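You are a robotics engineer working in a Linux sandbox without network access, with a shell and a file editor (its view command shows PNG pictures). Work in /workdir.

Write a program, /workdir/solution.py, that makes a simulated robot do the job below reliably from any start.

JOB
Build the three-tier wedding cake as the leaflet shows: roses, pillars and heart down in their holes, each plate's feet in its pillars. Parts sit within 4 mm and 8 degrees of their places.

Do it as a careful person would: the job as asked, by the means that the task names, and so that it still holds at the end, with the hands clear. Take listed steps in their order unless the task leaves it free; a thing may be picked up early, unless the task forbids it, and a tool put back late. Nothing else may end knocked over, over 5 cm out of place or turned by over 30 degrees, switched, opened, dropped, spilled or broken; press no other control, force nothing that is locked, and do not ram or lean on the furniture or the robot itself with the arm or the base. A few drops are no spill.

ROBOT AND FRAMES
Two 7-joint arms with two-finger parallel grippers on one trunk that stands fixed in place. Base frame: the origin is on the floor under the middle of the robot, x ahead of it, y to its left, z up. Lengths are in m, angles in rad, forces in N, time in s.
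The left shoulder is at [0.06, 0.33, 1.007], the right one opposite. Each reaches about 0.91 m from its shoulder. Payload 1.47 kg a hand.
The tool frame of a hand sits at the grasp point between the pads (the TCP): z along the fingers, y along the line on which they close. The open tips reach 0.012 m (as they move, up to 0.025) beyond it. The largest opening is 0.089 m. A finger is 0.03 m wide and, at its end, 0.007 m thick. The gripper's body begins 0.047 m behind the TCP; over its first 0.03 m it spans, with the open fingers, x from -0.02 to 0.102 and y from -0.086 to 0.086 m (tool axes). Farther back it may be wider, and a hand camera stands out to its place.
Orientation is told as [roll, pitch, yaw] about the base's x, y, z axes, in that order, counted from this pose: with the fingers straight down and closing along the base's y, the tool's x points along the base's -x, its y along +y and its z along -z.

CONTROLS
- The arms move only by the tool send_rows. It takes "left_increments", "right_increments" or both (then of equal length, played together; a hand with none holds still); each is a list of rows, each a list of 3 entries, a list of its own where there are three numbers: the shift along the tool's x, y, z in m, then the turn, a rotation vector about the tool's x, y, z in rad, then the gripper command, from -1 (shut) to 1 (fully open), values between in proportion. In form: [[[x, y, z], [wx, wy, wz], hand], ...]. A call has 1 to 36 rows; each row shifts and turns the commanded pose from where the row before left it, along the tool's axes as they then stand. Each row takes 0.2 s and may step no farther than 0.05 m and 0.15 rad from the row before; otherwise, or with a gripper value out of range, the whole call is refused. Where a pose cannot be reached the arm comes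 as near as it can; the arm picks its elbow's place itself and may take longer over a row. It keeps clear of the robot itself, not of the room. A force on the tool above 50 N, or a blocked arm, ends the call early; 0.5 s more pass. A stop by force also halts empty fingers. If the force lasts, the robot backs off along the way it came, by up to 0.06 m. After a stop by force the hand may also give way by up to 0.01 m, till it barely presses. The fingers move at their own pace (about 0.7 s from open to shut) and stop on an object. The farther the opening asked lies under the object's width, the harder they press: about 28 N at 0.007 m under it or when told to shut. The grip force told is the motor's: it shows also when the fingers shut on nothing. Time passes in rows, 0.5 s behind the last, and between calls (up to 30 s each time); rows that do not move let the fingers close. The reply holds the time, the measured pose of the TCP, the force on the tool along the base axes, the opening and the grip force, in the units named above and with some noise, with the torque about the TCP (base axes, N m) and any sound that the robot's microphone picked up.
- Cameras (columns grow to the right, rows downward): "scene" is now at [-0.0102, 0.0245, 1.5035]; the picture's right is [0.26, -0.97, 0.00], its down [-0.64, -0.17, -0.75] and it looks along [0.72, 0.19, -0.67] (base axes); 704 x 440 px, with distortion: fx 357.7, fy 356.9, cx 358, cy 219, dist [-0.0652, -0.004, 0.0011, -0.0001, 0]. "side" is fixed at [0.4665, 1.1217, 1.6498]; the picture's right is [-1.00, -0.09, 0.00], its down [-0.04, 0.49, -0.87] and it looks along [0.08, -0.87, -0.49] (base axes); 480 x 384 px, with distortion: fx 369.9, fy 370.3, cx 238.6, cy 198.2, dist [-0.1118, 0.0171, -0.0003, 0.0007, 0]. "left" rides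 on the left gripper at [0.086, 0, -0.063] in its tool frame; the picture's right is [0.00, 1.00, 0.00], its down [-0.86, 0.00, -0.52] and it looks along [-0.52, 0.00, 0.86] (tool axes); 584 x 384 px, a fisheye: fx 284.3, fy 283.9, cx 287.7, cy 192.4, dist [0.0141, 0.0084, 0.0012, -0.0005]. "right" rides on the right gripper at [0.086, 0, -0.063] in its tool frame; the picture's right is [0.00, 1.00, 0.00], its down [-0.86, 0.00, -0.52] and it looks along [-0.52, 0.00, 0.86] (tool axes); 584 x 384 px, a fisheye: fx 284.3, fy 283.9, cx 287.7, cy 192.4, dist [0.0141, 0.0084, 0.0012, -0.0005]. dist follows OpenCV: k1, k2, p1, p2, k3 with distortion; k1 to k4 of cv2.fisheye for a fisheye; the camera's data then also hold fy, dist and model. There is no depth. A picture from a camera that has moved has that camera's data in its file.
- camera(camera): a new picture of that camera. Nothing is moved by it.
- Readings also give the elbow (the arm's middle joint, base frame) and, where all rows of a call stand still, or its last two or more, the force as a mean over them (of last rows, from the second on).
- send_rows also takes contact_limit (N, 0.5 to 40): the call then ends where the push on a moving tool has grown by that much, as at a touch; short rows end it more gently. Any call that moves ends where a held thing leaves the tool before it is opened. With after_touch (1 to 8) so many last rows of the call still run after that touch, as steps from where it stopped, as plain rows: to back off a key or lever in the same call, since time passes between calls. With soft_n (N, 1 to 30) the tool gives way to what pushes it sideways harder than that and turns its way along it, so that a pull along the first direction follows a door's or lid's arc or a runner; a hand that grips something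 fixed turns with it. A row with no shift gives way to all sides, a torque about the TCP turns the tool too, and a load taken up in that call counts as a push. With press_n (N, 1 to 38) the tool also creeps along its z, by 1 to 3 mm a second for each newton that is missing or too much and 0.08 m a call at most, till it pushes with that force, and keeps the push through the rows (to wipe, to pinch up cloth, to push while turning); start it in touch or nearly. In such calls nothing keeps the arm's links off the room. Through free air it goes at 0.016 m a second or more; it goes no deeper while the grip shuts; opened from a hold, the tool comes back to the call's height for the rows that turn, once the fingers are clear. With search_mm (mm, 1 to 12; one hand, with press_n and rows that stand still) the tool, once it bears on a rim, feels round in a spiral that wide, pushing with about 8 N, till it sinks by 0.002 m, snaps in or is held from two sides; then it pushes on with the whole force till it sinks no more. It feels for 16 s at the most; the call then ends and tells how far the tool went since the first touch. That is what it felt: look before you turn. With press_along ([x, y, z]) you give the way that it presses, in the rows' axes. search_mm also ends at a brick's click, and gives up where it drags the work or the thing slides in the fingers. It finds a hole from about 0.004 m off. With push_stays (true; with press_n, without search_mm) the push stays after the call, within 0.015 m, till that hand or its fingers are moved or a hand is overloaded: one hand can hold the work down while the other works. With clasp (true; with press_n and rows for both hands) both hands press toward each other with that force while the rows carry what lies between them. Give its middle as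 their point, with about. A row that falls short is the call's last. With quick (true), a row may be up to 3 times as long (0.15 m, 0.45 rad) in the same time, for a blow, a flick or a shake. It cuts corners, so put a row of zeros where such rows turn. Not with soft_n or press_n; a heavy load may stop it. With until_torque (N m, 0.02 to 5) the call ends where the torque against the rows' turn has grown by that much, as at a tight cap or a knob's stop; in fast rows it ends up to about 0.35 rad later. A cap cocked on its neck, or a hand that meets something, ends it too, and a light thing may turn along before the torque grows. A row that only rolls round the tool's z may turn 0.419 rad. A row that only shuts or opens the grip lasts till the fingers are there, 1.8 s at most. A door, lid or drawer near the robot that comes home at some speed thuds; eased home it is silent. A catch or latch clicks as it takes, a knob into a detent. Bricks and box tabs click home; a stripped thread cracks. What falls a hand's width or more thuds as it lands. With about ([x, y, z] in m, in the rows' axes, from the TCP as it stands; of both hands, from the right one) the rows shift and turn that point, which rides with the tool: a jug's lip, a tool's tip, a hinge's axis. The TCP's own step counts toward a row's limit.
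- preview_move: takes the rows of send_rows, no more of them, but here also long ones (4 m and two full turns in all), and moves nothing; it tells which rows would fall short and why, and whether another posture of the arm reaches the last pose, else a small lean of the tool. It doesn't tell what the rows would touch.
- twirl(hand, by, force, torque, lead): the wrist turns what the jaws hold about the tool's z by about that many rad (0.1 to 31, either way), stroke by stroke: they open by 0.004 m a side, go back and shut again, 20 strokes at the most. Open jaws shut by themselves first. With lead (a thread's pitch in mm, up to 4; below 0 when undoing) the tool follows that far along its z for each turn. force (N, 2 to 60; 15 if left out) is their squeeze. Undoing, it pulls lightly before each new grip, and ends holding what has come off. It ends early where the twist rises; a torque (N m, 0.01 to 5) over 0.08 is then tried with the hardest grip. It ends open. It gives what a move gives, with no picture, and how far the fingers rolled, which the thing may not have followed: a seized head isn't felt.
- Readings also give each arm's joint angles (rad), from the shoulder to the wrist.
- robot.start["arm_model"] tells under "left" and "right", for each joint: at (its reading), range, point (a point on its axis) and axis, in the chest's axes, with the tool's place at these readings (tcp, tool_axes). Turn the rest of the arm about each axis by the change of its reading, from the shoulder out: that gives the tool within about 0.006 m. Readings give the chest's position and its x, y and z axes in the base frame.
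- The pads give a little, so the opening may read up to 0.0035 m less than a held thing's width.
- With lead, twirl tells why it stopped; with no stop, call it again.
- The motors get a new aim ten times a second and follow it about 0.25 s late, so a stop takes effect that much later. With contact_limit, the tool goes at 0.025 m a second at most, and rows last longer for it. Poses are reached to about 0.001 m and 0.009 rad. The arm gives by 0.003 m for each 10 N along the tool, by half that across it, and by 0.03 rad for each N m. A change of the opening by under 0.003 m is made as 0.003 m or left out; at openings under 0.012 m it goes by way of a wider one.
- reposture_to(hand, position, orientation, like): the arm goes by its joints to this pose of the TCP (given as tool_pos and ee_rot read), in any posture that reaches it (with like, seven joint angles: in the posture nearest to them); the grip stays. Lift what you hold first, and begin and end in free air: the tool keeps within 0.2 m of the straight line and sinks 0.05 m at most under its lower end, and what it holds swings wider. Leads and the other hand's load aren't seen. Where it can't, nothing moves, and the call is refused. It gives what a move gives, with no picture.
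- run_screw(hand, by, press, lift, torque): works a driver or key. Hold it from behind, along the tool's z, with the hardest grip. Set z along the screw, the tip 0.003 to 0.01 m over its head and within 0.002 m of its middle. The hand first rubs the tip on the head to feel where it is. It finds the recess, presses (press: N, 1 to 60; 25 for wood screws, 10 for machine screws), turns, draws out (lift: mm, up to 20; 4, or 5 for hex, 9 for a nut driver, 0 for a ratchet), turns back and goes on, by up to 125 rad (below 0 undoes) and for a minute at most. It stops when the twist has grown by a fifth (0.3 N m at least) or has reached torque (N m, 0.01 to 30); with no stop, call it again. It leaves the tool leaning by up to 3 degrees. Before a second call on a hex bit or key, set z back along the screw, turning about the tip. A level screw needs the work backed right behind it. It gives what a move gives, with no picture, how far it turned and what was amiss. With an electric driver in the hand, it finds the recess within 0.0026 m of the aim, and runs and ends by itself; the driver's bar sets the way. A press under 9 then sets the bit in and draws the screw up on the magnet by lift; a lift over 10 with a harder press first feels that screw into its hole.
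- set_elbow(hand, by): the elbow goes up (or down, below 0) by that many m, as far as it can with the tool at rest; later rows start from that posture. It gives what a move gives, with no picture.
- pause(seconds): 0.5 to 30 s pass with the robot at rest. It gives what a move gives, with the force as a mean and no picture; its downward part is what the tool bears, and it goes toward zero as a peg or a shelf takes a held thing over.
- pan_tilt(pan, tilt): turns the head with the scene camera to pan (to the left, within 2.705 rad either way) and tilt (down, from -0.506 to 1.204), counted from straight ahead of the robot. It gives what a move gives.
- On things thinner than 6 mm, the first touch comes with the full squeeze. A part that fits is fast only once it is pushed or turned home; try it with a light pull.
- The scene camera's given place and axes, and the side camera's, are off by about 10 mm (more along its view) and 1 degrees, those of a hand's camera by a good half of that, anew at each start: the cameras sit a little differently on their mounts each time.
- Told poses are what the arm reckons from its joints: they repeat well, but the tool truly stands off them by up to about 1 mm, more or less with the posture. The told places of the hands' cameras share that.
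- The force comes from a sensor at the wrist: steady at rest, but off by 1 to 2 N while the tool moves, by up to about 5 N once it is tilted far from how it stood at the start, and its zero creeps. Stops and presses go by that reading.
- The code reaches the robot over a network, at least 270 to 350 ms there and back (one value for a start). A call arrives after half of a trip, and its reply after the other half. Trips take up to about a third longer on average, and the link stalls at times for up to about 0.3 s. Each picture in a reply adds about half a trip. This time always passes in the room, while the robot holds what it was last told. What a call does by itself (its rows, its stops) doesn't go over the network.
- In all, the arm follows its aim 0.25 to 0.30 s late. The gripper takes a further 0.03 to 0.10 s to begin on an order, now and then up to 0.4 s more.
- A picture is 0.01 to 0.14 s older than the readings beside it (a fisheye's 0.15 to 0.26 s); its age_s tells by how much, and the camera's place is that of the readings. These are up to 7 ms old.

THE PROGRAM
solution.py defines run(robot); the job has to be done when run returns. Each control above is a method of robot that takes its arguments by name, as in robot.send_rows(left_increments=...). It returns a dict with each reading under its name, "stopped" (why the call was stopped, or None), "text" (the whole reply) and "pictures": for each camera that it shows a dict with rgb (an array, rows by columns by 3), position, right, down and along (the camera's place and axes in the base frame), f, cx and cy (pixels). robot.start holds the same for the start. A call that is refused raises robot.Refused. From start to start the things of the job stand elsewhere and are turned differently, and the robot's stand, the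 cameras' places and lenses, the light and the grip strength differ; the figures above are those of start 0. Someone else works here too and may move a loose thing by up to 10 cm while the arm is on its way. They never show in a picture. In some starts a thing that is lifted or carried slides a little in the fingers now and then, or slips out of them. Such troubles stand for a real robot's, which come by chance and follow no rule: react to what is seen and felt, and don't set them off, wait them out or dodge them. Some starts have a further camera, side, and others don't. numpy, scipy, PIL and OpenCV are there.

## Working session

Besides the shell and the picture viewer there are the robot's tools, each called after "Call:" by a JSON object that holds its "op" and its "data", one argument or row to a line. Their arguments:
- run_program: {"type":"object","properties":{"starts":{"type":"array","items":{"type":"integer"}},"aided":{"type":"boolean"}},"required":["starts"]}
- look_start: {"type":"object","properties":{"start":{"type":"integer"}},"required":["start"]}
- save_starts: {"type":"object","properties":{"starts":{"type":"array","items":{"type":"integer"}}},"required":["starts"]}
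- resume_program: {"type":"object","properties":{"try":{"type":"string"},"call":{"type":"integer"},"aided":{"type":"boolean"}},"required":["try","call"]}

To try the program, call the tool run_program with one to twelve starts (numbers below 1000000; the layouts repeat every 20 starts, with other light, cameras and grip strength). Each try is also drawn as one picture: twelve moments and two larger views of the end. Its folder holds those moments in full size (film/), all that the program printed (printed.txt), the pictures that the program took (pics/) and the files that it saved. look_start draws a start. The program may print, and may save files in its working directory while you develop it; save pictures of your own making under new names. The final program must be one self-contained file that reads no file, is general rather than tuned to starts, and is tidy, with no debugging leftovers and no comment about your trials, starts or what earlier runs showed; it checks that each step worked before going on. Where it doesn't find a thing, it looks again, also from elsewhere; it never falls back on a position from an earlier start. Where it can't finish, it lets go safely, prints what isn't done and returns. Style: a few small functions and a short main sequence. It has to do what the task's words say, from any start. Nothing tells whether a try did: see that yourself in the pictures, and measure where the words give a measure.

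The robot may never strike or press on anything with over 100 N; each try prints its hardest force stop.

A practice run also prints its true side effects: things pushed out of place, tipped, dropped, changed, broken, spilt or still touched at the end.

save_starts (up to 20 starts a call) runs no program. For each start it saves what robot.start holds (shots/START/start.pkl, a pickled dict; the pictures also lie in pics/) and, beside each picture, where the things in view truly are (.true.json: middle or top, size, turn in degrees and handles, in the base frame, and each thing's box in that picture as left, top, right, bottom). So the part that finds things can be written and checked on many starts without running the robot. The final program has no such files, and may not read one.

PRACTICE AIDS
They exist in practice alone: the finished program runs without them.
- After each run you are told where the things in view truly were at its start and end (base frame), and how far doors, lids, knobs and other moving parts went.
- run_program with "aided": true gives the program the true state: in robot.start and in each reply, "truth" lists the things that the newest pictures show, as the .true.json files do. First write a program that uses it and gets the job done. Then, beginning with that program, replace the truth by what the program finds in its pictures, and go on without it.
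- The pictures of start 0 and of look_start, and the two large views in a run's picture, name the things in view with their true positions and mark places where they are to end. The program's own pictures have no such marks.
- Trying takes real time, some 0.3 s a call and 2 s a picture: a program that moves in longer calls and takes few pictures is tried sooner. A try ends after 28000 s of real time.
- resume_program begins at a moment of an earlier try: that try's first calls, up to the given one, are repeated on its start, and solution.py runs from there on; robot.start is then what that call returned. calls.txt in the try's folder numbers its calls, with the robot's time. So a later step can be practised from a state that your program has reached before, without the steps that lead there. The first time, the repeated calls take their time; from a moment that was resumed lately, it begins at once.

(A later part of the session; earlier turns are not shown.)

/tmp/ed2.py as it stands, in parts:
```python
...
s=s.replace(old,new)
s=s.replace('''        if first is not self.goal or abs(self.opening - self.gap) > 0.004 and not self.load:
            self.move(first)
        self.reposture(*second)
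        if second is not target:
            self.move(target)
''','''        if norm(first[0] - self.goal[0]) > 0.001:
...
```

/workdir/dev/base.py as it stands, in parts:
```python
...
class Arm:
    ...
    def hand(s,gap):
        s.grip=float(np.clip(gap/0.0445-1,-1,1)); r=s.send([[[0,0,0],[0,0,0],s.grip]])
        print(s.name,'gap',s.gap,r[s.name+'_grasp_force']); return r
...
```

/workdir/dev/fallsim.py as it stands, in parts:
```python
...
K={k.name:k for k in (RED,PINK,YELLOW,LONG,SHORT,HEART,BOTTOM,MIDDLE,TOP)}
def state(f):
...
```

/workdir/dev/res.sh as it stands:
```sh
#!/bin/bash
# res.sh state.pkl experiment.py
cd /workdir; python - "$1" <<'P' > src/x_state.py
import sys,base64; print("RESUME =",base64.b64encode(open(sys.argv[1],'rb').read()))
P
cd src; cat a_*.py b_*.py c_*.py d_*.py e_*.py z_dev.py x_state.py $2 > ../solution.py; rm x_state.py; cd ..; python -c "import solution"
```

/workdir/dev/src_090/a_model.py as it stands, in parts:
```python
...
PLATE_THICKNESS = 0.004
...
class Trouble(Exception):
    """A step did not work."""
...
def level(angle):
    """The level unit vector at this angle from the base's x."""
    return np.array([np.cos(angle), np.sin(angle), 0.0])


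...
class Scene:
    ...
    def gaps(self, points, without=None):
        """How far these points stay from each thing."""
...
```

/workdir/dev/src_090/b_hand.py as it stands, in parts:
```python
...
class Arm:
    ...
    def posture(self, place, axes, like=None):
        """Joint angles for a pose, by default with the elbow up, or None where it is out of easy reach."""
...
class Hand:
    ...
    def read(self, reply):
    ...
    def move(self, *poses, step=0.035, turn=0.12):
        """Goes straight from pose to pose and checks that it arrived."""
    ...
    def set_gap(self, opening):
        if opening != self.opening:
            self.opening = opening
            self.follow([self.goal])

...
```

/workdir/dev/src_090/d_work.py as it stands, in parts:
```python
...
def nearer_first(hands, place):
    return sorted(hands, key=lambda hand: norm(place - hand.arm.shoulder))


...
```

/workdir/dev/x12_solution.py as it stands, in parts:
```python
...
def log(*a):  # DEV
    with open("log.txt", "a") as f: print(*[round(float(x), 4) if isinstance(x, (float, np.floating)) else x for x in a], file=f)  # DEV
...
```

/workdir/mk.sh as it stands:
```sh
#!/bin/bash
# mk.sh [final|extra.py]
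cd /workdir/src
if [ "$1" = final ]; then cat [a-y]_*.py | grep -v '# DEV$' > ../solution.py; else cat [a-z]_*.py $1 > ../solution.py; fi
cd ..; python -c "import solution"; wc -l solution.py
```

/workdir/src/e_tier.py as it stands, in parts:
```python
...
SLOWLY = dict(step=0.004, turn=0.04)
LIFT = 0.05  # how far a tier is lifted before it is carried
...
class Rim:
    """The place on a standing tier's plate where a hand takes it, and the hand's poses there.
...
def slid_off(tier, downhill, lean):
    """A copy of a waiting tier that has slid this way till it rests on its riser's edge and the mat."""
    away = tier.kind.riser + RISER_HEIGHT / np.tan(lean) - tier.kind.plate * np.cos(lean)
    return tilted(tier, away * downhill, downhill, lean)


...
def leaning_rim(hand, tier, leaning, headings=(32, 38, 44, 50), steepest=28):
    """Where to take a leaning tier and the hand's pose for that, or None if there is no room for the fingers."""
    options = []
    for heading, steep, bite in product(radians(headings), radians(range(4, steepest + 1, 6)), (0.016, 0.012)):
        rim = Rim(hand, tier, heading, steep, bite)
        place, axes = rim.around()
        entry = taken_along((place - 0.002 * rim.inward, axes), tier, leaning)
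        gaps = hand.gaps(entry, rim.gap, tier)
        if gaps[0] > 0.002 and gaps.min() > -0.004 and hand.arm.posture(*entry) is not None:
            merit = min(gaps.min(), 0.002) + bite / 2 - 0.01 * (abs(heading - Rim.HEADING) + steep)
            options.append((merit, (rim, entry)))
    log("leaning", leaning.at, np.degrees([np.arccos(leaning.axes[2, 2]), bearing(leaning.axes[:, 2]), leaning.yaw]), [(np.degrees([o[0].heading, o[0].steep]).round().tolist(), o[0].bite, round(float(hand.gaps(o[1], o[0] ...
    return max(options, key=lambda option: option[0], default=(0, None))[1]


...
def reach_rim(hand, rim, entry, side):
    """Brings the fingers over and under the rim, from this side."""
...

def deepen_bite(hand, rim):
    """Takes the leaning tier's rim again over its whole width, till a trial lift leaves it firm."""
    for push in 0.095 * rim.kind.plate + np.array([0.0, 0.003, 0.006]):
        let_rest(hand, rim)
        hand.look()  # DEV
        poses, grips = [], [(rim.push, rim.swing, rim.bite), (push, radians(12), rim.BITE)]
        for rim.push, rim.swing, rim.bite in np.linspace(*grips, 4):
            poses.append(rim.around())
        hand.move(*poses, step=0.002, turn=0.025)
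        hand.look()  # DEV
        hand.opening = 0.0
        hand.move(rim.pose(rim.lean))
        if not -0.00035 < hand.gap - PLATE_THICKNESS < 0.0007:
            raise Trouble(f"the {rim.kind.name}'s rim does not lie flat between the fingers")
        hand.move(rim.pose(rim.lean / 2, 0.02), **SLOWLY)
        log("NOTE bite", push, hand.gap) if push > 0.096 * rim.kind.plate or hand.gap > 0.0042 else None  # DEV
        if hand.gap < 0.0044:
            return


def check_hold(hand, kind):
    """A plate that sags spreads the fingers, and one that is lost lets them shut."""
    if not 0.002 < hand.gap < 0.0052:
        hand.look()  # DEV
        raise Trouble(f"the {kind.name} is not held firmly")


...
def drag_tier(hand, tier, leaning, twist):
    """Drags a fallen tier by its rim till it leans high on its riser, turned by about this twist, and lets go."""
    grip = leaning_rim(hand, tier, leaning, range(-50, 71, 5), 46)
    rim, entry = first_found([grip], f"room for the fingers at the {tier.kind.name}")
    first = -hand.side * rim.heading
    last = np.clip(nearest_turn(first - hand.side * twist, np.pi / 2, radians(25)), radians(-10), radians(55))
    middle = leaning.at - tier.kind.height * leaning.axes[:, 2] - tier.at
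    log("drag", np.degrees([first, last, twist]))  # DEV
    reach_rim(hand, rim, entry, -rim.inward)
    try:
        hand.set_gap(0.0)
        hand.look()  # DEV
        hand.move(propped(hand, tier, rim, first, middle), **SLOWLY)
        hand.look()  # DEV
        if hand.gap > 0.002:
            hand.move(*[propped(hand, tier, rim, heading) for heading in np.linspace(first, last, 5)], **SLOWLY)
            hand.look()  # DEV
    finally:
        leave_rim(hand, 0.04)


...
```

```bash
cd /workdir && cat dev/fallsim.py | head -30; grep "^leaning" runs/094_start186240/log.txt; grep -n "stopped\|err" runs/094_start186240/log.txt | awk '{print}' | grep -n "" | sed -n '1,2p'; grep -B12 -A3 "TROUBLE the left arm" runs/094_start186240/log.txt | cut -c1-220 | head -60
```

```text
import sys,pickle,types,numpy as np
sys.path.insert(0,'/workdir')
import solution as S
from solution import *
from multiprocessing import Pool
np.set_printoptions(precision=1,suppress=True,linewidth=220)
K={k.name:k for k in (RED,PINK,YELLOW,LONG,SHORT,HEART,BOTTOM,MIDDLE,TOP)}
def state(f):
    d=pickle.load(open(f,'rb')); sc=Scene(); sc.mat,sc.stands=d['mat'],d['stands']
    for n,at,axes,placed,pegs in d['tiers']:
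        t=sc.tiers[K[n]]=Tier(K[n],at,0); t.axes,t.placed,t.pegs=axes,placed,{i:K[k] for i,k in pegs.items()}; t.handled=placed and n!=BOTTOM.name
    for n,at,yaw in d['pegs']: sc.pegs.append(Peg(K[n],at))
    hands=[]
    for name,(mount,offset,white,opening,arm) in zip(('left','right'),d['hands']):
        h=Hand.__new__(Hand); h.name,h.scene,h.mount,h.offset,h.white,h.opening=name,sc,mount,offset,white,opening
        h.arm=Arm.__new__(Arm); h.arm.__dict__=arm; h.side=h.arm.side; h.load,h.load_points=None,np.zeros((0,3)); hands.append(h)
    return hands,sc
MIRROR=(1,-1)
def job(a):
    kind,d,l=a; kind=K[kind]
    hands,sc=state('/workdir/runs/088_start186240/state_long_pillar.pkl' if kind is MIDDLE else '/workdir/runs/088_start58321/state_short_pillar.pkl')
    tier=sc.tiers[kind]; hand=nearer_first(hands,tier.at)[0]
    leaning=slid_off(tier,level(radians(d)),radians(l)); tilt=leaning.axes@turned(-leaning.yaw*UP); out=[]
    plate=leaning.at-leaning.axes[:,2]*kind.height
    if norm((plate-sc.tiers[BOTTOM].at)[:2])<kind.plate+BOTTOM.cake: return 'x'
    for m,heading,steep,bite in product(MIRROR,range(-90,121,10),(4,10,16,22,28,34,40),(0.027,0.016,0.012)):
        rim=Rim(types.SimpleNamespace(side=hand.side*m),tier,radians(heading)*m,radians(steep),bite); place,axes=rim.around()
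        entry=leaning.at+tilt@(place-tier.at-0.002*rim.inward),tilt@axes
        g=hand.gaps(entry,rim.gap,tier)
        if g[0]>0.002 and g.min()>-0.002:
leaning [0.8518 0.2375 0.8147] [ 12.09   -64.9336   9.1081] [([-50.0, 16.0], 0.016, -1.9), ([-50.0, 16.0], 0.012, -2.2), ([-50.0, 22.0], 0.012, -1.3)]
leaning [0.8385 0.2484 0.817 ] [ 14.2583 -64.9282  -2.1651] [([-30.0, 4.0], 0.012, -0.4), ([-30.0, 10.0], 0.016, -1.4), ([-25.0, 10.0], 0.016, -0.9)]
leaning [0.8513 0.2661 0.8197] [ 16.2873 -62.9158  -2.1452] [([-32.0, 4.0], 0.016, 5.6), ([-32.0, 10.0], 0.016, 6.2), ([-38.0, 4.0], 0.016, 6.4)]
leaning [0.8514 0.2661 0.8195] [ 16.2226 -63.0747  -2.1609] [([-32.0, 4.0], 0.016, 5.6), ([-32.0, 10.0], 0.016, 6.0), ([-38.0, 4.0], 0.016, 6.3)]
leaning [0.8298 0.2419 0.8161] [ 13.2167 -81.2179  -0.2233] [([-35.0, 10.0], 0.016, -3.3), ([-30.0, 16.0], 0.016, -2.9), ([-35.0, 10.0], 0.012, -2.0)]
leaning [0.8298 0.242  0.8157] [ 13.2534 -81.4473  -0.1995] [([-35.0, 10.0], 0.016, -3.7), ([-30.0, 16.0], 0.016, -3.3), ([-35.0, 10.0], 0.012, -2.4)]
1:1:left reposture [0.6598 0.4698 0.9393] err [-0.2    -0.2     0.2022] q [-0.39  0.32  0.13  2.35 -0.12 -0.58  0.02] dq 0.01 gap 0.0372 t 365.2 
2:2:left rows 1 at [0.66   0.4697 0.9392] err [ 0.     -0.3     0.1022] q [-0.39  0.32  0.12  2.35 -0.12 -0.58  0.02] F [ 0.6  1.6 -0.6] gap 0.0372 t 366.3 G 0.0 
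left rows 1 at [0.8782 0.3694 0.8821] err [-0.0463 -0.3981  1.3655] q [-0.41  1.24  0.48  0.77  0.75  0.84 -0.13] F [-0.1  1.2 -0.7] gap 0.016 t 445.7 G 0.0 
left rows 7 at [0.8784 0.3696 0.7795] err [ 0.1537 -0.1981 -1.2345] q [-0.35  1.53  0.49  0.49  0.72  0.87 -0.18] F [-0.5  1.1  0. ] gap 0.016 t 448.7 G 0.2 
left rows 9 at [0.8736 0.344  0.7803] err [ 0.9031  0.6254 -0.4345] q [-0.38  1.41  0.52  0.75  0.78  0.75 -0.26] F [-0.6  1.4 -0.6] gap 0.016 t 451.3 G 0.1 
   picture 7 left
left rows 1 at [0.8736 0.3444 0.7804] err [ 0.4515  0.7127 -0.1173] q [-0.39  1.41  0.53  0.76  0.79  0.74 -0.28] F [-0.2  2.4  1.4] gap 0.0061 t 453.8 G 27.5 
   picture 8 left
left rows 8 at [0.8727 0.3381 0.8103] err [-0.1507 -0.1339  0.4548] q [-0.45  1.36  0.62  0.86  0.84  0.72 -0.49] F [-0.5  0.8 -1.9] gap 0.004 t 457.4 G 26.5 
   picture 9 left
left rows 12 at [0.865  0.3631 0.8099] err [ 0.0766  0.9428 -0.0741] q [-0.44  1.44  0.58  0.66  0.76  0.92 -0.43] F [-0.1  1.7 -1.3] gap 0.004 t 461.1 G 26.3 
   picture 10 left
left rows 1 at [0.8651 0.3622 0.8084] err [ 0.1383 -0.4286 -1.537 ] q [-0.44  1.45  0.58  0.66  0.76  0.92 -0.43] F [-0.4  2.  -0.7] gap 0.0399 t 463.5 G 0.0 
left rows 5 at [0.8723 0.3691 0.8109] err [-15.1559  -7.7945  -3.4523] q [-0.37  1.59  0.6   0.37  0.69  1.02 -0.33] F [-0.8  1.4 -0.3] gap 0.0399 t 465.1 G 0.1 
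TROUBLE the left arm did not arrive (out of reach)
left rows 1 at [0.8723 0.369  0.8109] err [ 0.  -0.1  0. ] q [-0.37  1.58  0.6   0.37  0.68  1.01 -0.33] F [-0.8  1.2  0. ] gap 0.05 t 466.4 G 0.0 
left rows 4 at [0.8497 0.3987 0.8259] err [-0.3619 -0.2758  0.4088] q [-0.55  1.36  0.61  0.8   0.75  0.92 -0.46] F [-0.5  1.4 -0.6] gap 0.05 t 468.8 G 0.1 
left reposture [0.7554 0.4339 0.8827] err [ 0.4595 -0.519   0.3033] q [-1.02  0.88  0.99  1.84  0.37  0.02 -0.56] dq 0.02 gap 0.05 t 471.2 
--
   picture 22 left
lean 1.158 -0.0034 [0.8274 0.2427 0.8165] [ 13. -87.]
measured middle tier [0.8298 0.2419 0.8161] [13.0535  2.0708 -0.4621] 8 0.0583
leaning [0.8298 0.2419 0.8161] [ 13.2167 -81.2179  -0.2233] [([-35.0, 10.0], 0.016, -3.3), ([-30.0, 16.0], 0.016, -2.9), ([-35.0, 10.0], 0.012, -2.0)]
drag [35.     34.9445  0.0555]
left rows 1 at [0.7033 0.323  0.8913] err [ 0.1224  0.0803 -0.2649] q [ 0.    0.44  0.01  2.21  0.   -0.42 -0.01] F [0.2 1.6 0.3] gap 0.016 t 595.6 G 0.1 
left rows 2 at [0.6427 0.3235 0.9184] err [-0.4818 -0.1304  0.0362] q [ 0.    0.23  0.01  2.44  0.   -0.44 -0.01] F [0.5 1.5 0.2] gap 0.016 t 597.3 G 0.2 
left reposture [0.7084 0.3678 0.9186] err [0.4774 0.0782 0.2362] q [-1.14  0.77  1.16  2.15  0.24 -0.21 -0.29] dq 0.1 gap 0.016 t 599.6 
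left reposture [0.7728 0.4112 0.9183] err [ 0.1366 -0.6133 -0.0638] q [-1.14  1.12  1.25  1.76  0.75  0.11 -0.55] dq 0.01 gap 0.016 t 601.1 
left rows 2 at [0.8229 0.3789 0.8883] err [-0.2426 -0.481  -0.0638] q [-0.93  1.22  1.17  1.54  0.71  0.1  -0.53] F [ 0.4  1.6 -0.4] gap 0.016 t 602.5 G 0.0 
left rows 7 at [0.8228 0.3798 0.7887] err [-0.3426  0.419   0.3362] q [-0.9   1.47  1.19  1.45  0.64  0.08 -0.69] F [0.  1.7 0.1] gap 0.016 t 604.7 G 0.0 
left rows 10 at [0.8236 0.3663 0.789 ] err [-1.3524 13.8582  0.6362] q [-0.89  1.48  1.21  1.47  0.64  0.02 -0.7 ] F [-4.1 13.2  1.7] gap 0.0164 t 607.5 G 1.6 
TROUBLE the left arm did not arrive (out of reach)
left rows 1 at [0.8242 0.3659 0.7895] err [ 0.6 -0.4  0.5] q [-0.89  1.48  1.21  1.47  0.64  0.02 -0.7 ] F [0.9 1.6 2.1] gap 0.026 t 609.2 G 0.1 
left rows 5 at [0.7928 0.3729 0.8017] err [  1.2442 -13.2277  -0.7177] q [-1.02  1.46  1.25  1.63  0.65  0.   -0.73] F [ 0.6  1.4 -0.1] gap 0.026 t 611.0 G 0.1 
right rows 1 at [ 0.6602 -0.4699  0.9393] err [-0.1  0.   0.4] q [-0.4   0.33  0.14  2.36 -0.1  -0.59  0.  ] F [-0.3  0.2  0.1] gap 0.0823 t 612.2 G 0.0 
--
   picture 23 left
lean 1.1531 0.0009 [0.8274 0.2427 0.8165] [ 13. -87.]
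measured middle tier [0.8298 0.242  0.8157] [13.0984  2.0208 -0.4332] 8 0.1275
leaning [0.8298 0.242  0.8157] [ 13.2534 -81.4473  -0.1995] [([-35.0, 10.0], 0.016, -3.7), ([-30.0, 16.0], 0.016, -3.3), ([-35.0, 10.0], 0.012, -2.4)]
drag [35.     34.9682  0.0318]
left rows 1 at [0.7028 0.3227 0.8919] err [-0.1776 -0.0697  0.0351] q [-0.02  0.44  0.04  2.21  0.01 -0.41 -0.02] F [ 0.7  1.4 -0.1] gap 0.016 t 624.7 G 0.1 
left rows 2 at [0.643  0.3236 0.9172] err [ 0.0171  0.0353 -0.7988] q [-0.04  0.23  0.04  2.44  0.   -0.44 -0.01] F [0.4 1.3 0. ] gap 0.016 t 626.3 G 0.1 
left reposture [0.708  0.3666 0.9175] err [ 0.1867 -1.1417 -0.4988] q [-1.13  0.77  1.16  2.15  0.25 -0.22 -0.3 ] dq 0.09 gap 0.016 t 629.5 
left reposture [0.7728 0.4117 0.9178] err [ 0.1563 -0.2187 -0.1988] q [-1.14  1.12  1.25  1.75  0.75  0.11 -0.56] dq 0.0 gap 0.016 t 631.1 
left rows 2 at [0.8222 0.3808 0.8882] err [-0.9346  1.2954  0.2012] q [-0.93  1.22  1.17  1.54  0.71  0.1  -0.54] F [ 0.2  1.7 -0.4] gap 0.016 t 633.2 G 0.1 
left rows 7 at [0.8233 0.3794 0.788 ] err [ 0.1654 -0.1046  0.0012] q [-0.9   1.47  1.18  1.44  0.65  0.08 -0.7 ] F [ 0.3  1.7 -0.3] gap 0.016 t 635.5 G 0.1 
left rows 9 at [0.8244 0.3662 0.7889] err [-0.5445 13.6347  0.9012] q [-0.88  1.49  1.21  1.46  0.65  0.01 -0.71] F [-4.3 13.2  2.6] gap 0.0164 t 638.2 G 1.4 
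TROUBLE the left arm did not arrive (out of reach)
left rows 1 at [0.8246 0.3658 0.7893] err [ 0.2 -0.4  0.4] q [-0.89  1.49  1.21  1.46  0.65  0.01 -0.71] F [1.2 1.4 1.9] gap 0.0256 t 639.8 G 0.0 
left rows 4 at [0.7938 0.3719 0.801 ] err [  1.5334 -14.0363  -1.2388] q [-1.01  1.47  1.25  1.62  0.66 -0.01 -0.74] F [ 0.3  1.7 -0.2] gap 0.026 t 642.2 G 0.0 
right rows 1 at [ 0.6601 -0.4703  0.9391] err [-0.2 -0.4  0.2] q [-0.4   0.33  0.14  2.36 -0.1  -0.59  0.  ] F [-0.1  0.2 -0.2] gap 0.0884 t 643.5 G 0.0 
```

```bash
cd /workdir && ./mk.sh && ls runs/*/state_long_pillar.pkl | wc -l && ls runs/*/state_short_pillar.pkl | wc -l && grep -h "^leaning" runs/08[0-9]*/log.txt runs/09[0-3]*/log.txt | cut -c1-200 | head -20
cat > dev/roomsim.py <<'E'
import sys,glob; sys.path.insert(0,'/workdir/dev')
from fallsim import *
S.log=lambda *a:None
def job(a):
    f,kind=a; kind=K[kind]; hands,sc=state(f); tier=sc.tiers[kind]; hand=nearer_first(hands,tier.at)[0]; tier.handled=True
    out=[]
    for d,h in ((57,0.024),(65,0.024),(75,0.024),(65,0.021),(15,0.024),(35,0.024)):
        leaning=slid_off(tier,level(-hand.side*radians(d)),np.arcsin(h/kind.plate)); g=leaning_rim(hand,tier,leaning)
        out.append('-' if not g else '%d/%d/%d:%.1f'%(round(abs(np.degrees(g[0].heading))),round(np.degrees(g[0].steep)),g[0].bite*1e3,hand.gaps(g[1],g[0].gap,tier).min()*1e3))
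    return '%-28s %-6s %s '%(f.split('/')[-2],hand.name,tier.at[:2]*100)+''.join('%-16s'%o for o in out)
if __name__=='__main__':
    for name,kind in (('long_pillar','middle tier'),('short_pillar','top tier')):
        print(kind); print('\n'.join(Pool(2).map(job,[(f,kind) for f in sorted(glob.glob('/workdir/runs/088*/state_%s.pkl'%name))])))
E
python dev/roomsim.py
```

```text
1475 solution.py
71
68
leaning [0.8242 0.2277 0.817 ] [ 15.0354 -94.0381   6.1564] [([-32.0, 10.0], 0.016, 1.8), ([-44.0, 4.0], 0.016, 2.2), ([-32.0, 16.0], 0.016, 2.1)]
leaning [ 0.835  -0.175   0.8126] [20.     87.     -0.5166] [([32.0, 4.0], 0.016, 5.1), ([32.0, 10.0], 0.016, 6.2), ([38.0, 4.0], 0.016, 5.1)]
leaning [ 0.8144 -0.1324  0.8067] [ 11.5    105.      -3.2524] [([15.0, 46.0], 0.012, 2.0), ([15.0, 46.0], 0.016, -0.8), ([20.0, 46.0], 0.012, 0.2)]
leaning [ 0.9108 -0.1987  0.8083] [13.5    24.     22.5849] [([30.0, 22.0], 0.016, 6.7), ([35.0, 22.0], 0.016, 5.1), ([20.0, 16.0], 0.016, 2.9)]
leaning [ 0.8142 -0.1326  0.8067] [ 11.5    105.      -3.1427] [([15.0, 46.0], 0.012, 2.0), ([20.0, 46.0], 0.012, 0.5), ([15.0, 46.0], 0.016, -0.8)]
leaning [ 0.8808 -0.1749  0.8113] [ 16.5     51.     -12.6496] [([30.0, 10.0], 0.016, 6.2), ([35.0, 10.0], 0.016, 7.2), ([25.0, 10.0], 0.016, 2.3)]
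leaning [ 0.8298 -0.1737  0.8143] [ 20.5    102.       8.6916] [([32.0, 10.0], 0.016, 3.4), ([38.0, 4.0], 0.016, 1.2), ([32.0, 16.0], 0.016, 5.8)]
leaning [ 0.83   -0.1737  0.8143] [ 20.5    102.       8.4241] [([32.0, 10.0], 0.016, 3.4), ([38.0, 4.0], 0.016, 1.2), ([32.0, 16.0], 0.016, 5.8)]
leaning [0.9164 0.3482 0.8105] [15.2049 17.5018 31.0499] [([-0.0, 22.0], 0.016, 2.2), ([10.0, 16.0], 0.016, 2.7), ([5.0, 22.0], 0.016, 4.5)]
leaning [0.8707 0.2637 0.8167] [ 14.0191 -45.9776  -0.3446] [([-30.0, 10.0], 0.016, 4.2), ([-35.0, 10.0], 0.016, 5.2), ([-30.0, 16.0], 0.016, 4.8)]
leaning [0.8545 0.2673 0.8194] [ 16.1484 -62.981   -0.7796] [([-32.0, 4.0], 0.016, 7.1), ([-32.0, 10.0], 0.016, 5.7), ([-38.0, 4.0], 0.016, 8.5)]
leaning [0.8545 0.2673 0.8194] [ 16.1609 -62.9134  -0.751 ] [([-32.0, 4.0], 0.016, 7.2), ([-32.0, 10.0], 0.016, 5.7), ([-38.0, 4.0], 0.016, 8.6)]
middle tier
088_start186240              left   [82.3 32.2] 32/4/16:7.5     32/4/16:6.3     32/4/16:6.4     38/4/16:1.1     32/10/16:2.7    32/4/16:6.2     
088_start58321               left   [77.6  3.2] 32/4/16:7.6     32/4/16:9.1     32/4/16:11.8    32/4/16:3.7     32/4/16:16.2    32/4/16:2.7     
top tier
088_start58321               right  [ 83.2 -22.9] 32/4/16:10.1    32/4/16:8.6     32/4/16:10.0    32/4/16:3.2     32/4/16:2.3     32/4/16:13.3    
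```

```bash
cd /workdir && python - <<'E'
import re
p='src/e_tier.py'; s=open(p).read()
old=s[s.index("        gaps = hand.gaps(entry, rim.gap, tier)\n"):s.index("    log(\"leaning\"")]
new='''        room = hand.gaps(entry, rim.gap, tier).min()
        if room > 0.0005 and hand.arm.posture(entry[0] - 0.015 * rim.inward, entry[1]) is not None:
            merit = min(room, 0.003) + bite / 2 - 0.01 * (abs(heading - Rim.HEADING) + steep)
            options.append((merit, (rim, entry)))
'''
s=s.replace(old,new)
s=s.replace("np.pi / 2, radians(25)), radians(-10), radians(55))","np.pi / 2, radians(18)), radians(-10), radians(45))")
s=s.replace('''    reach_rim(hand, rim, entry, -rim.inward)
    try:
        hand.set_gap(0.0)
''','''    reach_rim(hand, rim, entry, -rim.inward)
    try:
        hand.set_gap(0.0)
''')
open(p,'w').write(s)
E
./mk.sh; sed -i "s#runs/088\*/state#runs/0[78]*/state#" dev/roomsim.py; timeout 550 python dev/roomsim.py | awk '!s[$2 $3 $4 $5]++' | cut -c1-170 | head -60
```

```text
1475 solution.py
middle tier
071_start186240              left   [82.4 32.2] 32/4/16:7.6     32/4/16:6.3     32/4/16:6.6     38/4/16:1.2     32/10/16:2.8    32/4/16:6.3     
076_start186240              left   [77.9  5.7] -               -               -               -               32/4/16:11.0    44/4/16:6.3     
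076_start27342               left   [78.4  5.1] -               -               -               -               32/4/16:12.8    38/4/16:2.9     
077_start186240              left   [77.8  5.6] -               -               -               -               32/4/16:13.4    38/4/16:3.1     
088_start186240              left   [82.3 32.2] 32/4/16:7.5     32/4/16:6.3     32/4/16:6.4     44/4/16:2.1     32/10/16:2.7    32/4/16:6.2     
088_start58321               left   [77.6  3.2] 32/4/16:7.6     32/4/16:9.1     32/4/16:11.8    32/4/16:3.7     32/4/16:16.2    32/4/16:2.7     
071_start186240              right  [ 83.7 -20.4] 32/4/16:10.4    32/4/16:8.6     32/4/16:10.0    32/4/16:3.2     32/4/16:2.3     32/4/16:13.3    
076_start186240              left   [77.8  5.9] 32/4/16:7.1     32/4/16:8.6     32/4/16:10.0    32/4/16:3.2     32/4/16:13.1    32/4/16:5.2     
076_start27342               left   [78.4  5.1] 32/4/16:7.1     32/4/16:8.6     32/4/16:10.0    32/4/16:3.2     32/4/16:10.2    32/4/16:2.0     
077_start186240              left   [77.8  5.5] 32/4/16:7.1     32/4/16:8.6     32/4/16:10.0    32/4/16:3.2     32/4/16:9.9     32/4/16:1.8     
088_start58321               right  [ 83.2 -22.9] 32/4/16:10.1    32/4/16:8.6     32/4/16:10.0    32/4/16:3.2     32/4/16:2.3     32/4/16:13.3    
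```

```bash
cd /workdir && ls runs/068_start264805 | head; sed -n '400,416p' runs/068_start264805/calls.txt | cut -c1-220; cat runs/068_start264805/printed.txt | head; python - <<'E'
import glob,re
# gaps after the tier lift in dev runs
for f in sorted(glob.glob('/workdir/runs/0[6-9]*/log.txt')):
    L=open(f).read().split('\n'); cur=None; out=[]
    for l in L:
        if l.startswith('=== tier'): cur=l[9:12]; out.append('|'+cur)
        elif l.startswith('===') or l.startswith('tier down'): cur=None
        elif cur:
            m=re.search(r'gap ([\d.]+) t [\d.]+ G ([\d.]+)',l)
            if m and 0.002<float(m[1])<0.008 and float(m[2])>10: out.append('%d'%round(float(m[1])*1e4))
    if out: print(f.split('/')[-2],' '.join(out)[:190])
E
```

```text
calls.txt
film
film.png
pics
printed.txt
solution.py
400 733.0 s send_rows
401 735.3 s send_rows
402 736.5 s send_rows
403 738.2 s send_rows
404 740.2 s reposture_to
405 741.3 s send_rows
406 742.5 s send_rows
407 744.2 s send_rows
408 745.8 s reposture_to
409 747.3 s reposture_to
410 749.7 s reposture_to
411 750.8 s send_rows
412 752.0 s send_rows
413 753.5 s send_rows
414 755.6 s reposture_to
415 756.7 s send_rows
416 757.0 s camera
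Trouble: the right arm did not arrive (stopped in row 6 (right hand): the held thing left the tool; the commanded pose is now the measured one)
Trouble: the top tier lies too low for the fingers
Trouble: the top tier lies too low for the fingers
Trouble: the top tier lies too low for the fingers
Trouble: the top tier lies too low for the fingers
Trouble: the top tier lies too low for the fingers
Not in place: 1 x heart, top tier
060_start123450 |mid 39 39 39 39 39 39 39 39 39 39 |top 39 39 39 39 39 39
060_start6125 |mid 41 41 41 41 41 41 41 41 41 41 |top 41 41 41 41 41 41
060_start666699 |mid 38 38 38 38 38 38 38 38 38 38 |top 38 38 38 38 38 38
061_start194408 |mid 40 40 40 40 40 40 40 40 40 40 |top 40 40 40 40 40 40
061_start27342 |mid 38 38 38 38 38 38 38 38 38 38 |top 38 38 38 38 38 38
061_start333337 |mid 41 41 41 41 41 41 41 41 41 41 |top 41 41 41 41 41 41
061_start50963 |mid 40 40 40 40 40 40 40 40 40 40 |top 40 40 40 40 40 40
061_start700212 |mid 40 40 40 40 40 40 40 40 40 40 |top 40 40 40 40 40 40
061_start8101 |mid 38 38 38 38 38 38 38 38 38 38 |top 38 38 38 38 38 38
063_start208846 |mid 40 40 40 40 40 40 40 40 40 40 |top 40 40 40 40 40 40
063_start384753 |mid 40 40 40 40 40 40 40 40 40 40 |top 40 40 40 40 40 40
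071_start186240 |mid 40 40 40 40 40 40 40 40 40 40 |top 40 40 40 40 40 40
076_start186240 |mid 40 40 40 40 40 40 40 40 40 40 |top 40 40 40 40 40 40
076_start27342 |mid 38 38 38 38 38 38 38 38 38 38 |top 38 38 38 38 38 38
088_start186240 |mid 40 40 40 40 40 44 |mid |mid |mid |mid |mid
088_start58321 |mid 40 40 40 40 40 40 40 40 40 40 40 40 40 |mid 43 40 40 40 40 40 40 40 40 40 40 40 |top 79 40 40 40 40 40 40 40 40 40 40 40 40 |top 40 40 40 40 40 40 40 40 40 40 40 40
091_start264805 |top 60 40 40 40 |top
092_start264805 |top 40 40 48 40 40 43 40 40 40 40 40 40 40 40 40 40 40
093_start186240 |mid 40 40 48 40 40 40 40 40 40 40 40 40 40 40 40 40 40
```

```bash
cd /workdir && python - <<'E'
p='src/e_tier.py'; s=open(p).read()
old=s[s.index("        if not -0.00035 < hand.gap - PLATE_THICKNESS"):s.index("def check_hold")]
new='''        if not -0.00035 < hand.gap - PLATE_THICKNESS < 0.0007:
            raise Trouble(f"the {rim.kind.name}'s rim does not lie flat between the fingers")
        if lifts_firmly(hand, rim):
            return


'''
s=s.replace(old,new)
s=s.replace('''def deepen_bite(hand, rim):''','''def lifts_firmly(hand, rim):
    """Lifts the leaning tier level in stages, but no further once its weight spreads the fingers."""
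    pinched = min(hand.gap, PLATE_THICKNESS + 0.0002)
    for pose in (rim.pose(rim.lean / 2, 0.02), rim.pose(rise=0.7 * LIFT), rim.pose(rise=LIFT)):
        hand.move(pose, **SLOWLY)
        if hand.gap > pinched + 0.00015:
            log("NOTE bite", rim.push, pinched, hand.gap)  # DEV
            return False
    return True


def deepen_bite(hand, rim):''')
open(p,'w').write(s)
E
grep -n "def lifts_firmly" -A32 src/e_tier.py; grep -n "=== tier" -A32 runs/088_start186240/log.txt | head -50 | cut -c1-200; sed -n '215,222p' runs/088_start186240/calls.txt
```

```text
170:def lifts_firmly(hand, rim):
171-    """Lifts the leaning tier level in stages, but no further once its weight spreads the fingers."""
172-    pinched = min(hand.gap, PLATE_THICKNESS + 0.0002)
173-    for pose in (rim.pose(rim.lean / 2, 0.02), rim.pose(rise=0.7 * LIFT), rim.pose(rise=LIFT)):
174-        hand.move(pose, **SLOWLY)
175-        if hand.gap > pinched + 0.00015:
176-            log("NOTE bite", rim.push, pinched, hand.gap)  # DEV
177-            return False
178-    return True
179-
180-
181-def deepen_bite(hand, rim):
182-    """Takes the leaning tier's rim again over its whole width, till a trial lift leaves it firm."""
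183-    for push in 0.095 * rim.kind.plate + np.array([0.0, 0.003, 0.006]):
184-        let_rest(hand, rim)
185-        hand.look()  # DEV
186-        poses, grips = [], [(rim.push, rim.swing, rim.bite), (push, radians(12), rim.BITE)]
187-        for rim.push, rim.swing, rim.bite in np.linspace(*grips, 4):
188-            poses.append(rim.around())
189-        hand.move(*poses, step=0.002, turn=0.025)
190-        hand.look()  # DEV
191-        hand.opening = 0.0
192-        hand.move(rim.pose(rim.lean))
193-        if not -0.00035 < hand.gap - PLATE_THICKNESS < 0.0007:
194-            raise Trouble(f"the {rim.kind.name}'s rim does not lie flat between the fingers")
195-        if lifts_firmly(hand, rim):
196-            return
197-
198-
199-def check_hold(hand, kind):
200-    """A plate that sags spreads the fingers, and one that is lost lets them shut."""
201-    if not 0.002 < hand.gap < 0.0052:
202-        hand.look()  # DEV
317:=== tier middle tier
318-left rows 2 at [0.6843 0.0923 0.9266] err [-0.1913  0.4587  0.2018] q [ 1.3   0.7  -0.94  2.1   0.2  -0.26  0.52] F [ 0.4  1.7 -0.7] gap 0.0372 t 360.9 G 0.1 
319-left reposture [0.6438 0.3235 0.922 ] err [0.1205 0.1219 0.034 ] q [ 0.    0.22  0.    2.44  0.   -0.43 -0.  ] dq 0.01 gap 0.0372 t 363.4 
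320-left rows 2 at [0.7043 0.3223 0.892 ] err [ 0.6243 -0.3999  0.034 ] q [ 0.01  0.44  0.    2.21  0.   -0.42 -0.  ] F [ 0.6  1.2 -0.1] gap 0.0372 t 364.6 G 0.1 
321-left rows 1 at [0.7038 0.3225 0.8918] err [-0.1878  0.     -0.183 ] q [ 0.01  0.44  0.    2.21  0.   -0.42 -0.  ] F [ 0.3  1.4 -0.3] gap 0.0 t 366.0 G 20.0 
322-right reposture [0.6723 0.0005 1.0114] err [0.2088 0.7321 0.4383] q [ 0.49  0.33  0.    1.95 -0.04 -0.05  0.04] dq 0.04 gap 0.0424 t 368.2 
323-right rows 1 at [ 0.6717 -0.0002  1.0108] err [-0.3912  0.0321 -0.1617] q [ 0.49  0.33  0.    1.96 -0.04 -0.05  0.04] F [0.1 0.4 0.4] gap 0.0424 t 369.3 G 0.0 
324-right rows 1 at [ 0.6717 -0.0003  1.0108] err [-0.1956 -0.0839 -0.0808] q [ 0.49  0.33  0.    1.96 -0.04 -0.05  0.04] F [0.  0.2 0.1] gap 0.0 t 370.7 G 19.8 
325-   picture 55 right
326-sockets 0.8299 [-0.3  0.6 66. ]
327-   picture 56 left
328-measured middle tier [0.8232 0.3216 0.824 ] [ 0.      0.0001 -0.2058] 8 0.2014
329-left rows 1 at [0.7035 0.3227 0.8917] err [-0.4878  0.2    -0.283 ] q [ 0.01  0.44  0.    2.21  0.   -0.42 -0.  ] F [ 0.4  1.4 -0.3] gap 0.0269 t 373.1 G 0.1 
330-left rows 1 at [0.7032 0.3229 0.9013] err [-0.7878  0.4    -0.8173] q [ 0.01  0.42  0.    2.21  0.   -0.4  -0.  ] F [ 0.4  1.6 -0.6] gap 0.0269 t 374.2 G 0.0 
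331-left reposture [0.7764 0.3791 0.903 ] err [0.5401 0.2201 0.8827] q [-0.64  0.68  0.68  1.8   0.43  0.   -0.18] dq 0.02 gap 0.0269 t 376.0 
332-left reposture [0.8473 0.4352 0.9015] err [-0.432  -0.0598 -0.6173] q [-0.56  0.95  0.52  1.24  0.75  0.48  0.05] dq 0.01 gap 0.0269 t 377.7 
333-left rows 1 at [0.8478 0.4355 0.8721] err [ 0.068   0.2402 -0.0173] q [-0.56  1.    0.54  1.23  0.76  0.45  0.  ] F [-0.2  1.1 -0.8] gap 0.0269 t 378.8 G 0.0 
334-left rows 7 at [0.8481 0.4349 0.7722] err [ 0.368  -0.3598  0.0827] q [-0.56  1.22  0.6   1.15  0.79  0.37 -0.17] F [0.  1.4 0. ] gap 0.0269 t 381.2 G 0.0 
335-left rows 9 at [0.8339 0.4129 0.7721] err [ 0.4758  0.5375 -0.0173] q [-0.6   1.18  0.66  1.28  0.84  0.28 -0.24] F [ 0.3  1.9 -0.2] gap 0.0269 t 384.0 G 0.0 
336-   picture 57 left
337-left rows 1 at [0.8362 0.4133 0.7775] err [2.5379 0.6687 5.3913] q [-0.6   1.18  0.67  1.27  0.84  0.28 -0.24] F [2.6 2.1 4.2] gap 0.0084 t 385.9 G 27.7 
338-left rows 13 at [0.8281 0.4121 0.7937] err [ 0.1212 -0.3223 -0.4773] q [-0.96  1.57  1.23  1.34  0.93  0.27 -1.06] F [ 0.4  1.2 -2.3] gap 0.004 t 389.3 G 26.0 
339-left rows 6 at [0.8286 0.3909 0.7955] err [-0.5742 -0.4667  0.7201] q [-0.94  1.58  1.26  1.37  0.94  0.19 -1.13] F [ 0.6  1.8 -1.8] gap 0.004 t 391.3 G 26.0 
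340-left rows 6 at [0.8302 0.3714 0.7928] err [-0.1243  0.2901 -1.0728] q [-0.92  1.6   1.3   1.38  0.95  0.13 -1.18] F [ 0.7  2.1 -2.6] gap 0.004 t 393.4 G 26.5 
341-left rows 1 at [0.8303 0.3712 0.7947] err [ 0.0378 -0.0549  1.3636] q [-0.92  1.6   1.3   1.39  0.95  0.13 -1.18] F [ 0.   1.7 -0.7] gap 0.012 t 394.6 G 0.1 
342-   picture 58 left
343-left rows 12 at [0.8339 0.3599 0.7909] err [0.8604 0.0368 0.8691] q [-0.78  1.41  1.    1.26  0.82  0.43 -0.8 ] F [ 0.   1.4 -0.3] gap 0.012 t 398.2 G 0.0 
344-   picture 59 left
345-left rows 1 at [0.8323 0.3609 0.7889] err [-0.5511 -0.1648  0.0212] q [-0.8   1.45  1.03  1.25  0.83  0.46 -0.84] F [-0.3  0.6 -0.7] gap 0.004 t 400.2 G 26.2 
346-left rows 4 at [0.8327 0.3648 0.7981] err [0.0053 0.9801 0.5349] q [-0.83  1.5   1.07  1.22  0.85  0.55 -0.82] F [-0.1  1.9 -3.7] gap 0.004 t 401.9 G 25.9 
347-left rows 5 at [0.8332 0.3654 0.8154] err [ 0.5686  0.4642 -0.5734] q [-0.85  1.54  1.11  1.2   0.89  0.61 -0.78] F [-0.1  1.8 -4.2] gap 0.0044 t 403.7 G 26.3 
348-left rows 10 at [0.8332 0.365  0.9353] err [ 0.2843 -0.1679  0.4889] q [-0.92  1.31  1.17  1.35  0.95  0.54 -0.65] F [-0.1  1.6 -1.1] gap 0.0 t 406.4 G 22.9 stopped in row 10 (left hand): the held
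349-left rows 1 at [0.8332 0.3648 0.9354] err [ 0.  -0.2  0.1] q [-0.92  1.31  1.17  1.35  0.95  0.54 -0.65] F [ 0.1  1.7 -0.9] gap 0.012 t 407.6 G 0.1 
--
401:=== tier middle tier
402-left reposture [0.7021 0.3235 0.8917] err [-0.8827  0.6186 -0.1416] q [ 0.01  0.44 -0.    2.22 -0.   -0.42  0.  ] dq 0.0 gap 0.0 t 468.2 
403-left rows 1 at [0.7033 0.3228 0.8915] err [ 0.3173 -0.0814 -0.3416] q [ 0.02  0.44 -0.01  2.21 -0.   -0.41  0.  ] F [0.1 1.4 0. ] gap 0.0 t 470.0 G 22.7 
404-right reposture [ 0.6724 -0.0014  1.01  ] err [ 0.3088 -1.1679 -0.9617] q [ 0.52  0.33 -0.02  1.96  0.07 -0.05 -0.06] dq 0.07 gap 0.0 t 472.9 
405-right rows 1 at [ 0.6723 -0.0002  1.0113] err [0.2088 0.0321 0.3383] q [ 0.53  0.33 -0.03  1.95  0.07 -0.04 -0.06] F [ 0.   0.2 -0.1] gap 0.0 t 474.7 G 22.3 
406-   picture 68 right
407-sockets 0.8445 [-0.3  0.9 66. ]
408-   picture 69 left
409-lean 1.0025 -0.0478 [0.8916 0.361  0.8166] [13. 30.]
410-TROUBLE the middle tier lies too low for the fingers
411-   picture 70 left
412-   picture 71 right
413-left rows 1 at [0.7028 0.3227 0.8917] err [-0.3414 -0.1407  0.0292] q [ 0.02  0.44 -0.01  2.21 -0.   -0.41  0.  ] F [ 0.1  1.8 -0.2] gap 0.0101 t 479.0 G 0.2 
414-left rows 4 at [0.6717 0.3234 0.917 ] err [-0.0101  0.292   0.5905] q [ 0.02  0.3  -0.01  2.34  0.   -0.4   0.  ] F [ 0.7  1.4 -0.1] gap 0.0101 t 480.6 G 0.1 
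415-left reposture [0.66   0.4694 0.9385] err [ 0.     -0.6    -0.5978] q [-0.39  0.33  0.13  2.36 -0.12 -0.58  0.01] dq 0.01 gap 0.0101 t 482.1 
416-left rows 1 at [0.6601 0.4699 0.9387] err [ 0.1    -0.1    -0.3978] q [-0.39  0.33  0.13  2.36 -0.12 -0.58  0.02] F [ 0.4  1.6 -0.5] gap 0.0101 t 483.1 G 0.1 
215 350.9 s send_rows
216 355.6 s send_rows
217 356.8 s send_rows
218 359.0 s send_rows
219 359.3 s camera
220 360.9 s send_rows
221 363.4 s reposture_to
222 364.6 s send_rows
```

```bash
cd /workdir && dev/res.sh runs/088_start186240/state_long_pillar.pkl && wc -l solution.py
```

```text
1485 solution.py
```

Call:
{"op": "resume_program", "data": {
  "try": "088_start186240",
  "call": 220
}}

```text
start 186240: the program ran to its end; ended at 794 s after 245 calls; force stops 0; side effects: none; picture: runs/095_start186240/film.png
truly, at the start (base frame, m): bottom cake tier middle [0.777, 0.056, 0.779], turned -90.0 degrees; pink sugar rose middle [0.626, -0.348, 0.762], turned -90.0 degrees; pink sugar rose middle [0.626, -0.288, 0.762], turned -90.0 degrees; pink sugar rose middle [0.626, -0.228, 0.762], turned -90.0 degrees; pink sugar rose middle [0.627, -0.168, 0.762], turned -90.0 degrees; large red sugar rose middle [0.627, -0.108, 0.765], turned -90.0 degrees; long pillar middle [0.683, 0.232, 0.783], turned -90.0 degrees; long pillar middle [0.683, 0.294, 0.783], turned -90.0 degrees; long pillar middle [0.683, 0.356, 0.783], turned -90.0 degrees; long pillar middle [0.683, 0.418, 0.783], turned -90.0 degrees; middle cake tier middle [0.823, 0.321, 0.79], turned -90.0 degrees; small yellow sugar rose middle [0.696, -0.348, 0.76], turned -90.0 degrees; small yellow sugar rose middle [0.696, -0.288, 0.76], turned -90.0 degrees; small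 yellow sugar rose middle [0.696, -0.228, 0.76], turned -90.0 degrees; small yellow sugar rose middle [0.697, -0.168, 0.76], turned -90.0 degrees; short pillar middle [0.618, 0.232, 0.773], turned -90.0 degrees
truly, at the end (base frame, m): bottom cake tier middle [0.777, 0.056, 0.779], turned -90.0 degrees; pink sugar rose middle [0.699, 0.057, 0.822], turned -90.0 degrees; pink sugar rose middle [0.778, -0.022, 0.822], turned -91.0 degrees; pink sugar rose middle [0.778, 0.136, 0.822], turned -93.0 degrees; pink sugar rose middle [0.857, 0.057, 0.822], turned -93.0 degrees; large red sugar rose middle [0.778, 0.057, 0.825], turned -90.0 degrees; long pillar middle [0.814, 0.019, 0.843], turned -114.0 degrees; long pillar middle [0.815, 0.093, 0.843], turned -90.0 degrees; long pillar middle [0.74, 0.019, 0.843], turned -90.0 degrees; long pillar middle [0.741, 0.094, 0.843], turned -91.0 degrees; middle cake tier middle [0.777, 0.057, 0.913], turned -90.0 degrees; small yellow sugar rose middle [0.725, 0.058, 0.945], turned -90.0 degrees; small yellow sugar rose middle [0.777, 0.005, 0.945], turned -90.0 degrees; small yellow sugar rose middle [0.778, 0.109, 0.945], turned -90.0 degrees; short pillar middle [0.803, 0.031, 0.958], turned -89.0 degrees; short pillar middle [0.804, 0.082, 0.958], turned -89.0 degrees
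The cake is built.
```

```bash
cd /workdir && awk '/=== tier middle/{f=1} /CHECKPOINT middle/{f=0} f' runs/095_start186240/log.txt | grep -v "reposture\|picture" | sed 's/err.*F /F /' | cut -c1-150 | sed -n '12,60p'
```

```text
left rows 1 at [0.8356 0.4129 0.7773] F [1.6 2.  4.1] gap 0.0084 t 391.2 G 27.6 
left rows 13 at [0.8282 0.4126 0.7935] F [ 0.5  1.9 -1.5] gap 0.004 t 394.8 G 25.8 
left rows 6 at [0.8299 0.3908 0.7943] F [ 0.4  1.6 -2.1] gap 0.004 t 396.8 G 26.4 
left rows 5 at [0.8307 0.3711 0.7941] F [ 0.5  2.3 -2.1] gap 0.004 t 398.9 G 26.0 
left rows 1 at [0.8306 0.371  0.7941] F [ 0.6  1.6 -1.1] gap 0.012 t 400.1 G 0.0 
left rows 12 at [0.8332 0.3595 0.7901] F [ 0.2  1.6 -1.2] gap 0.012 t 403.8 G 0.2 
left rows 1 at [0.8336 0.3622 0.7887] F [ 0.1  1.8 -0.5] gap 0.004 t 405.7 G 26.5 
left rows 4 at [0.8328 0.3643 0.7968] F [ 0.   1.8 -3.8] gap 0.004 t 407.4 G 26.4 
left rows 4 at [0.8331 0.3653 0.8013] F [ 0.   2.2 -3.8] gap 0.004 t 409.0 G 26.3 
left rows 4 at [0.8326 0.3649 0.8153] F [ 0.   2.3 -3.9] gap 0.004 t 410.6 G 26.5 
left rows 1 at [0.8328 0.365  0.8157] F [ 0.1  1.8 -3.9] gap 0.004 t 411.6 G 26.3 
left rows 10 at [0.8331 0.3646 0.9359] F [ 0.3  1.9 -3.6] gap 0.004 t 414.6 G 26.1 
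left rows 17 at [0.7955 0.1556 0.9341] F [-0.2  1.7 -3.3] gap 0.004 t 418.9 G 26.1 
measured middle tier [0.7788 0.0589 0.991 ] [1.1895 0.0647 1.4193] 8 0.1654
  held [-75.2  57.   63. ]
left rows 9 at [0.7961 0.1526 0.9012] F [ 0.   1.7 -3.7] gap 0.004 t 422.5 G 26.2 
measured middle tier [0.7773 0.0573 0.9599] [ 0.0274 -0.0193 -0.142 ] 8 0.0961
  held [-75.1  56.8  63.4]
left rows 1 at [0.796  0.1526 0.9014] F [-0.2  1.7 -4. ] gap 0.004 t 424.0 G 25.5 
left rows 16 at [0.7964 0.1523 0.8884] F [ 0.   1.8 -2.4] gap 0.004 t 428.0 G 26.3 
tier down -1.0906
left rows 1 at [0.7967 0.1522 0.8876] F [-0.3  1.7 -1. ] gap 0.0141 t 429.3 G 0.1 
measured middle tier [0.7772 0.0571 0.9471] [ 0.0366  0.0706 -0.2143] 8 0.093
tier error [-0.3911 -0.2696 -0.9615]
left rows 7 at [0.8068 0.201  0.8871] F [-0.3  1.7 -0.9] gap 0.0141 t 432.0 G 0.2 
measured middle tier [0.7773 0.0571 0.9471] [ 0.0698  0.1043 -0.202 ] 8 0.1435
```

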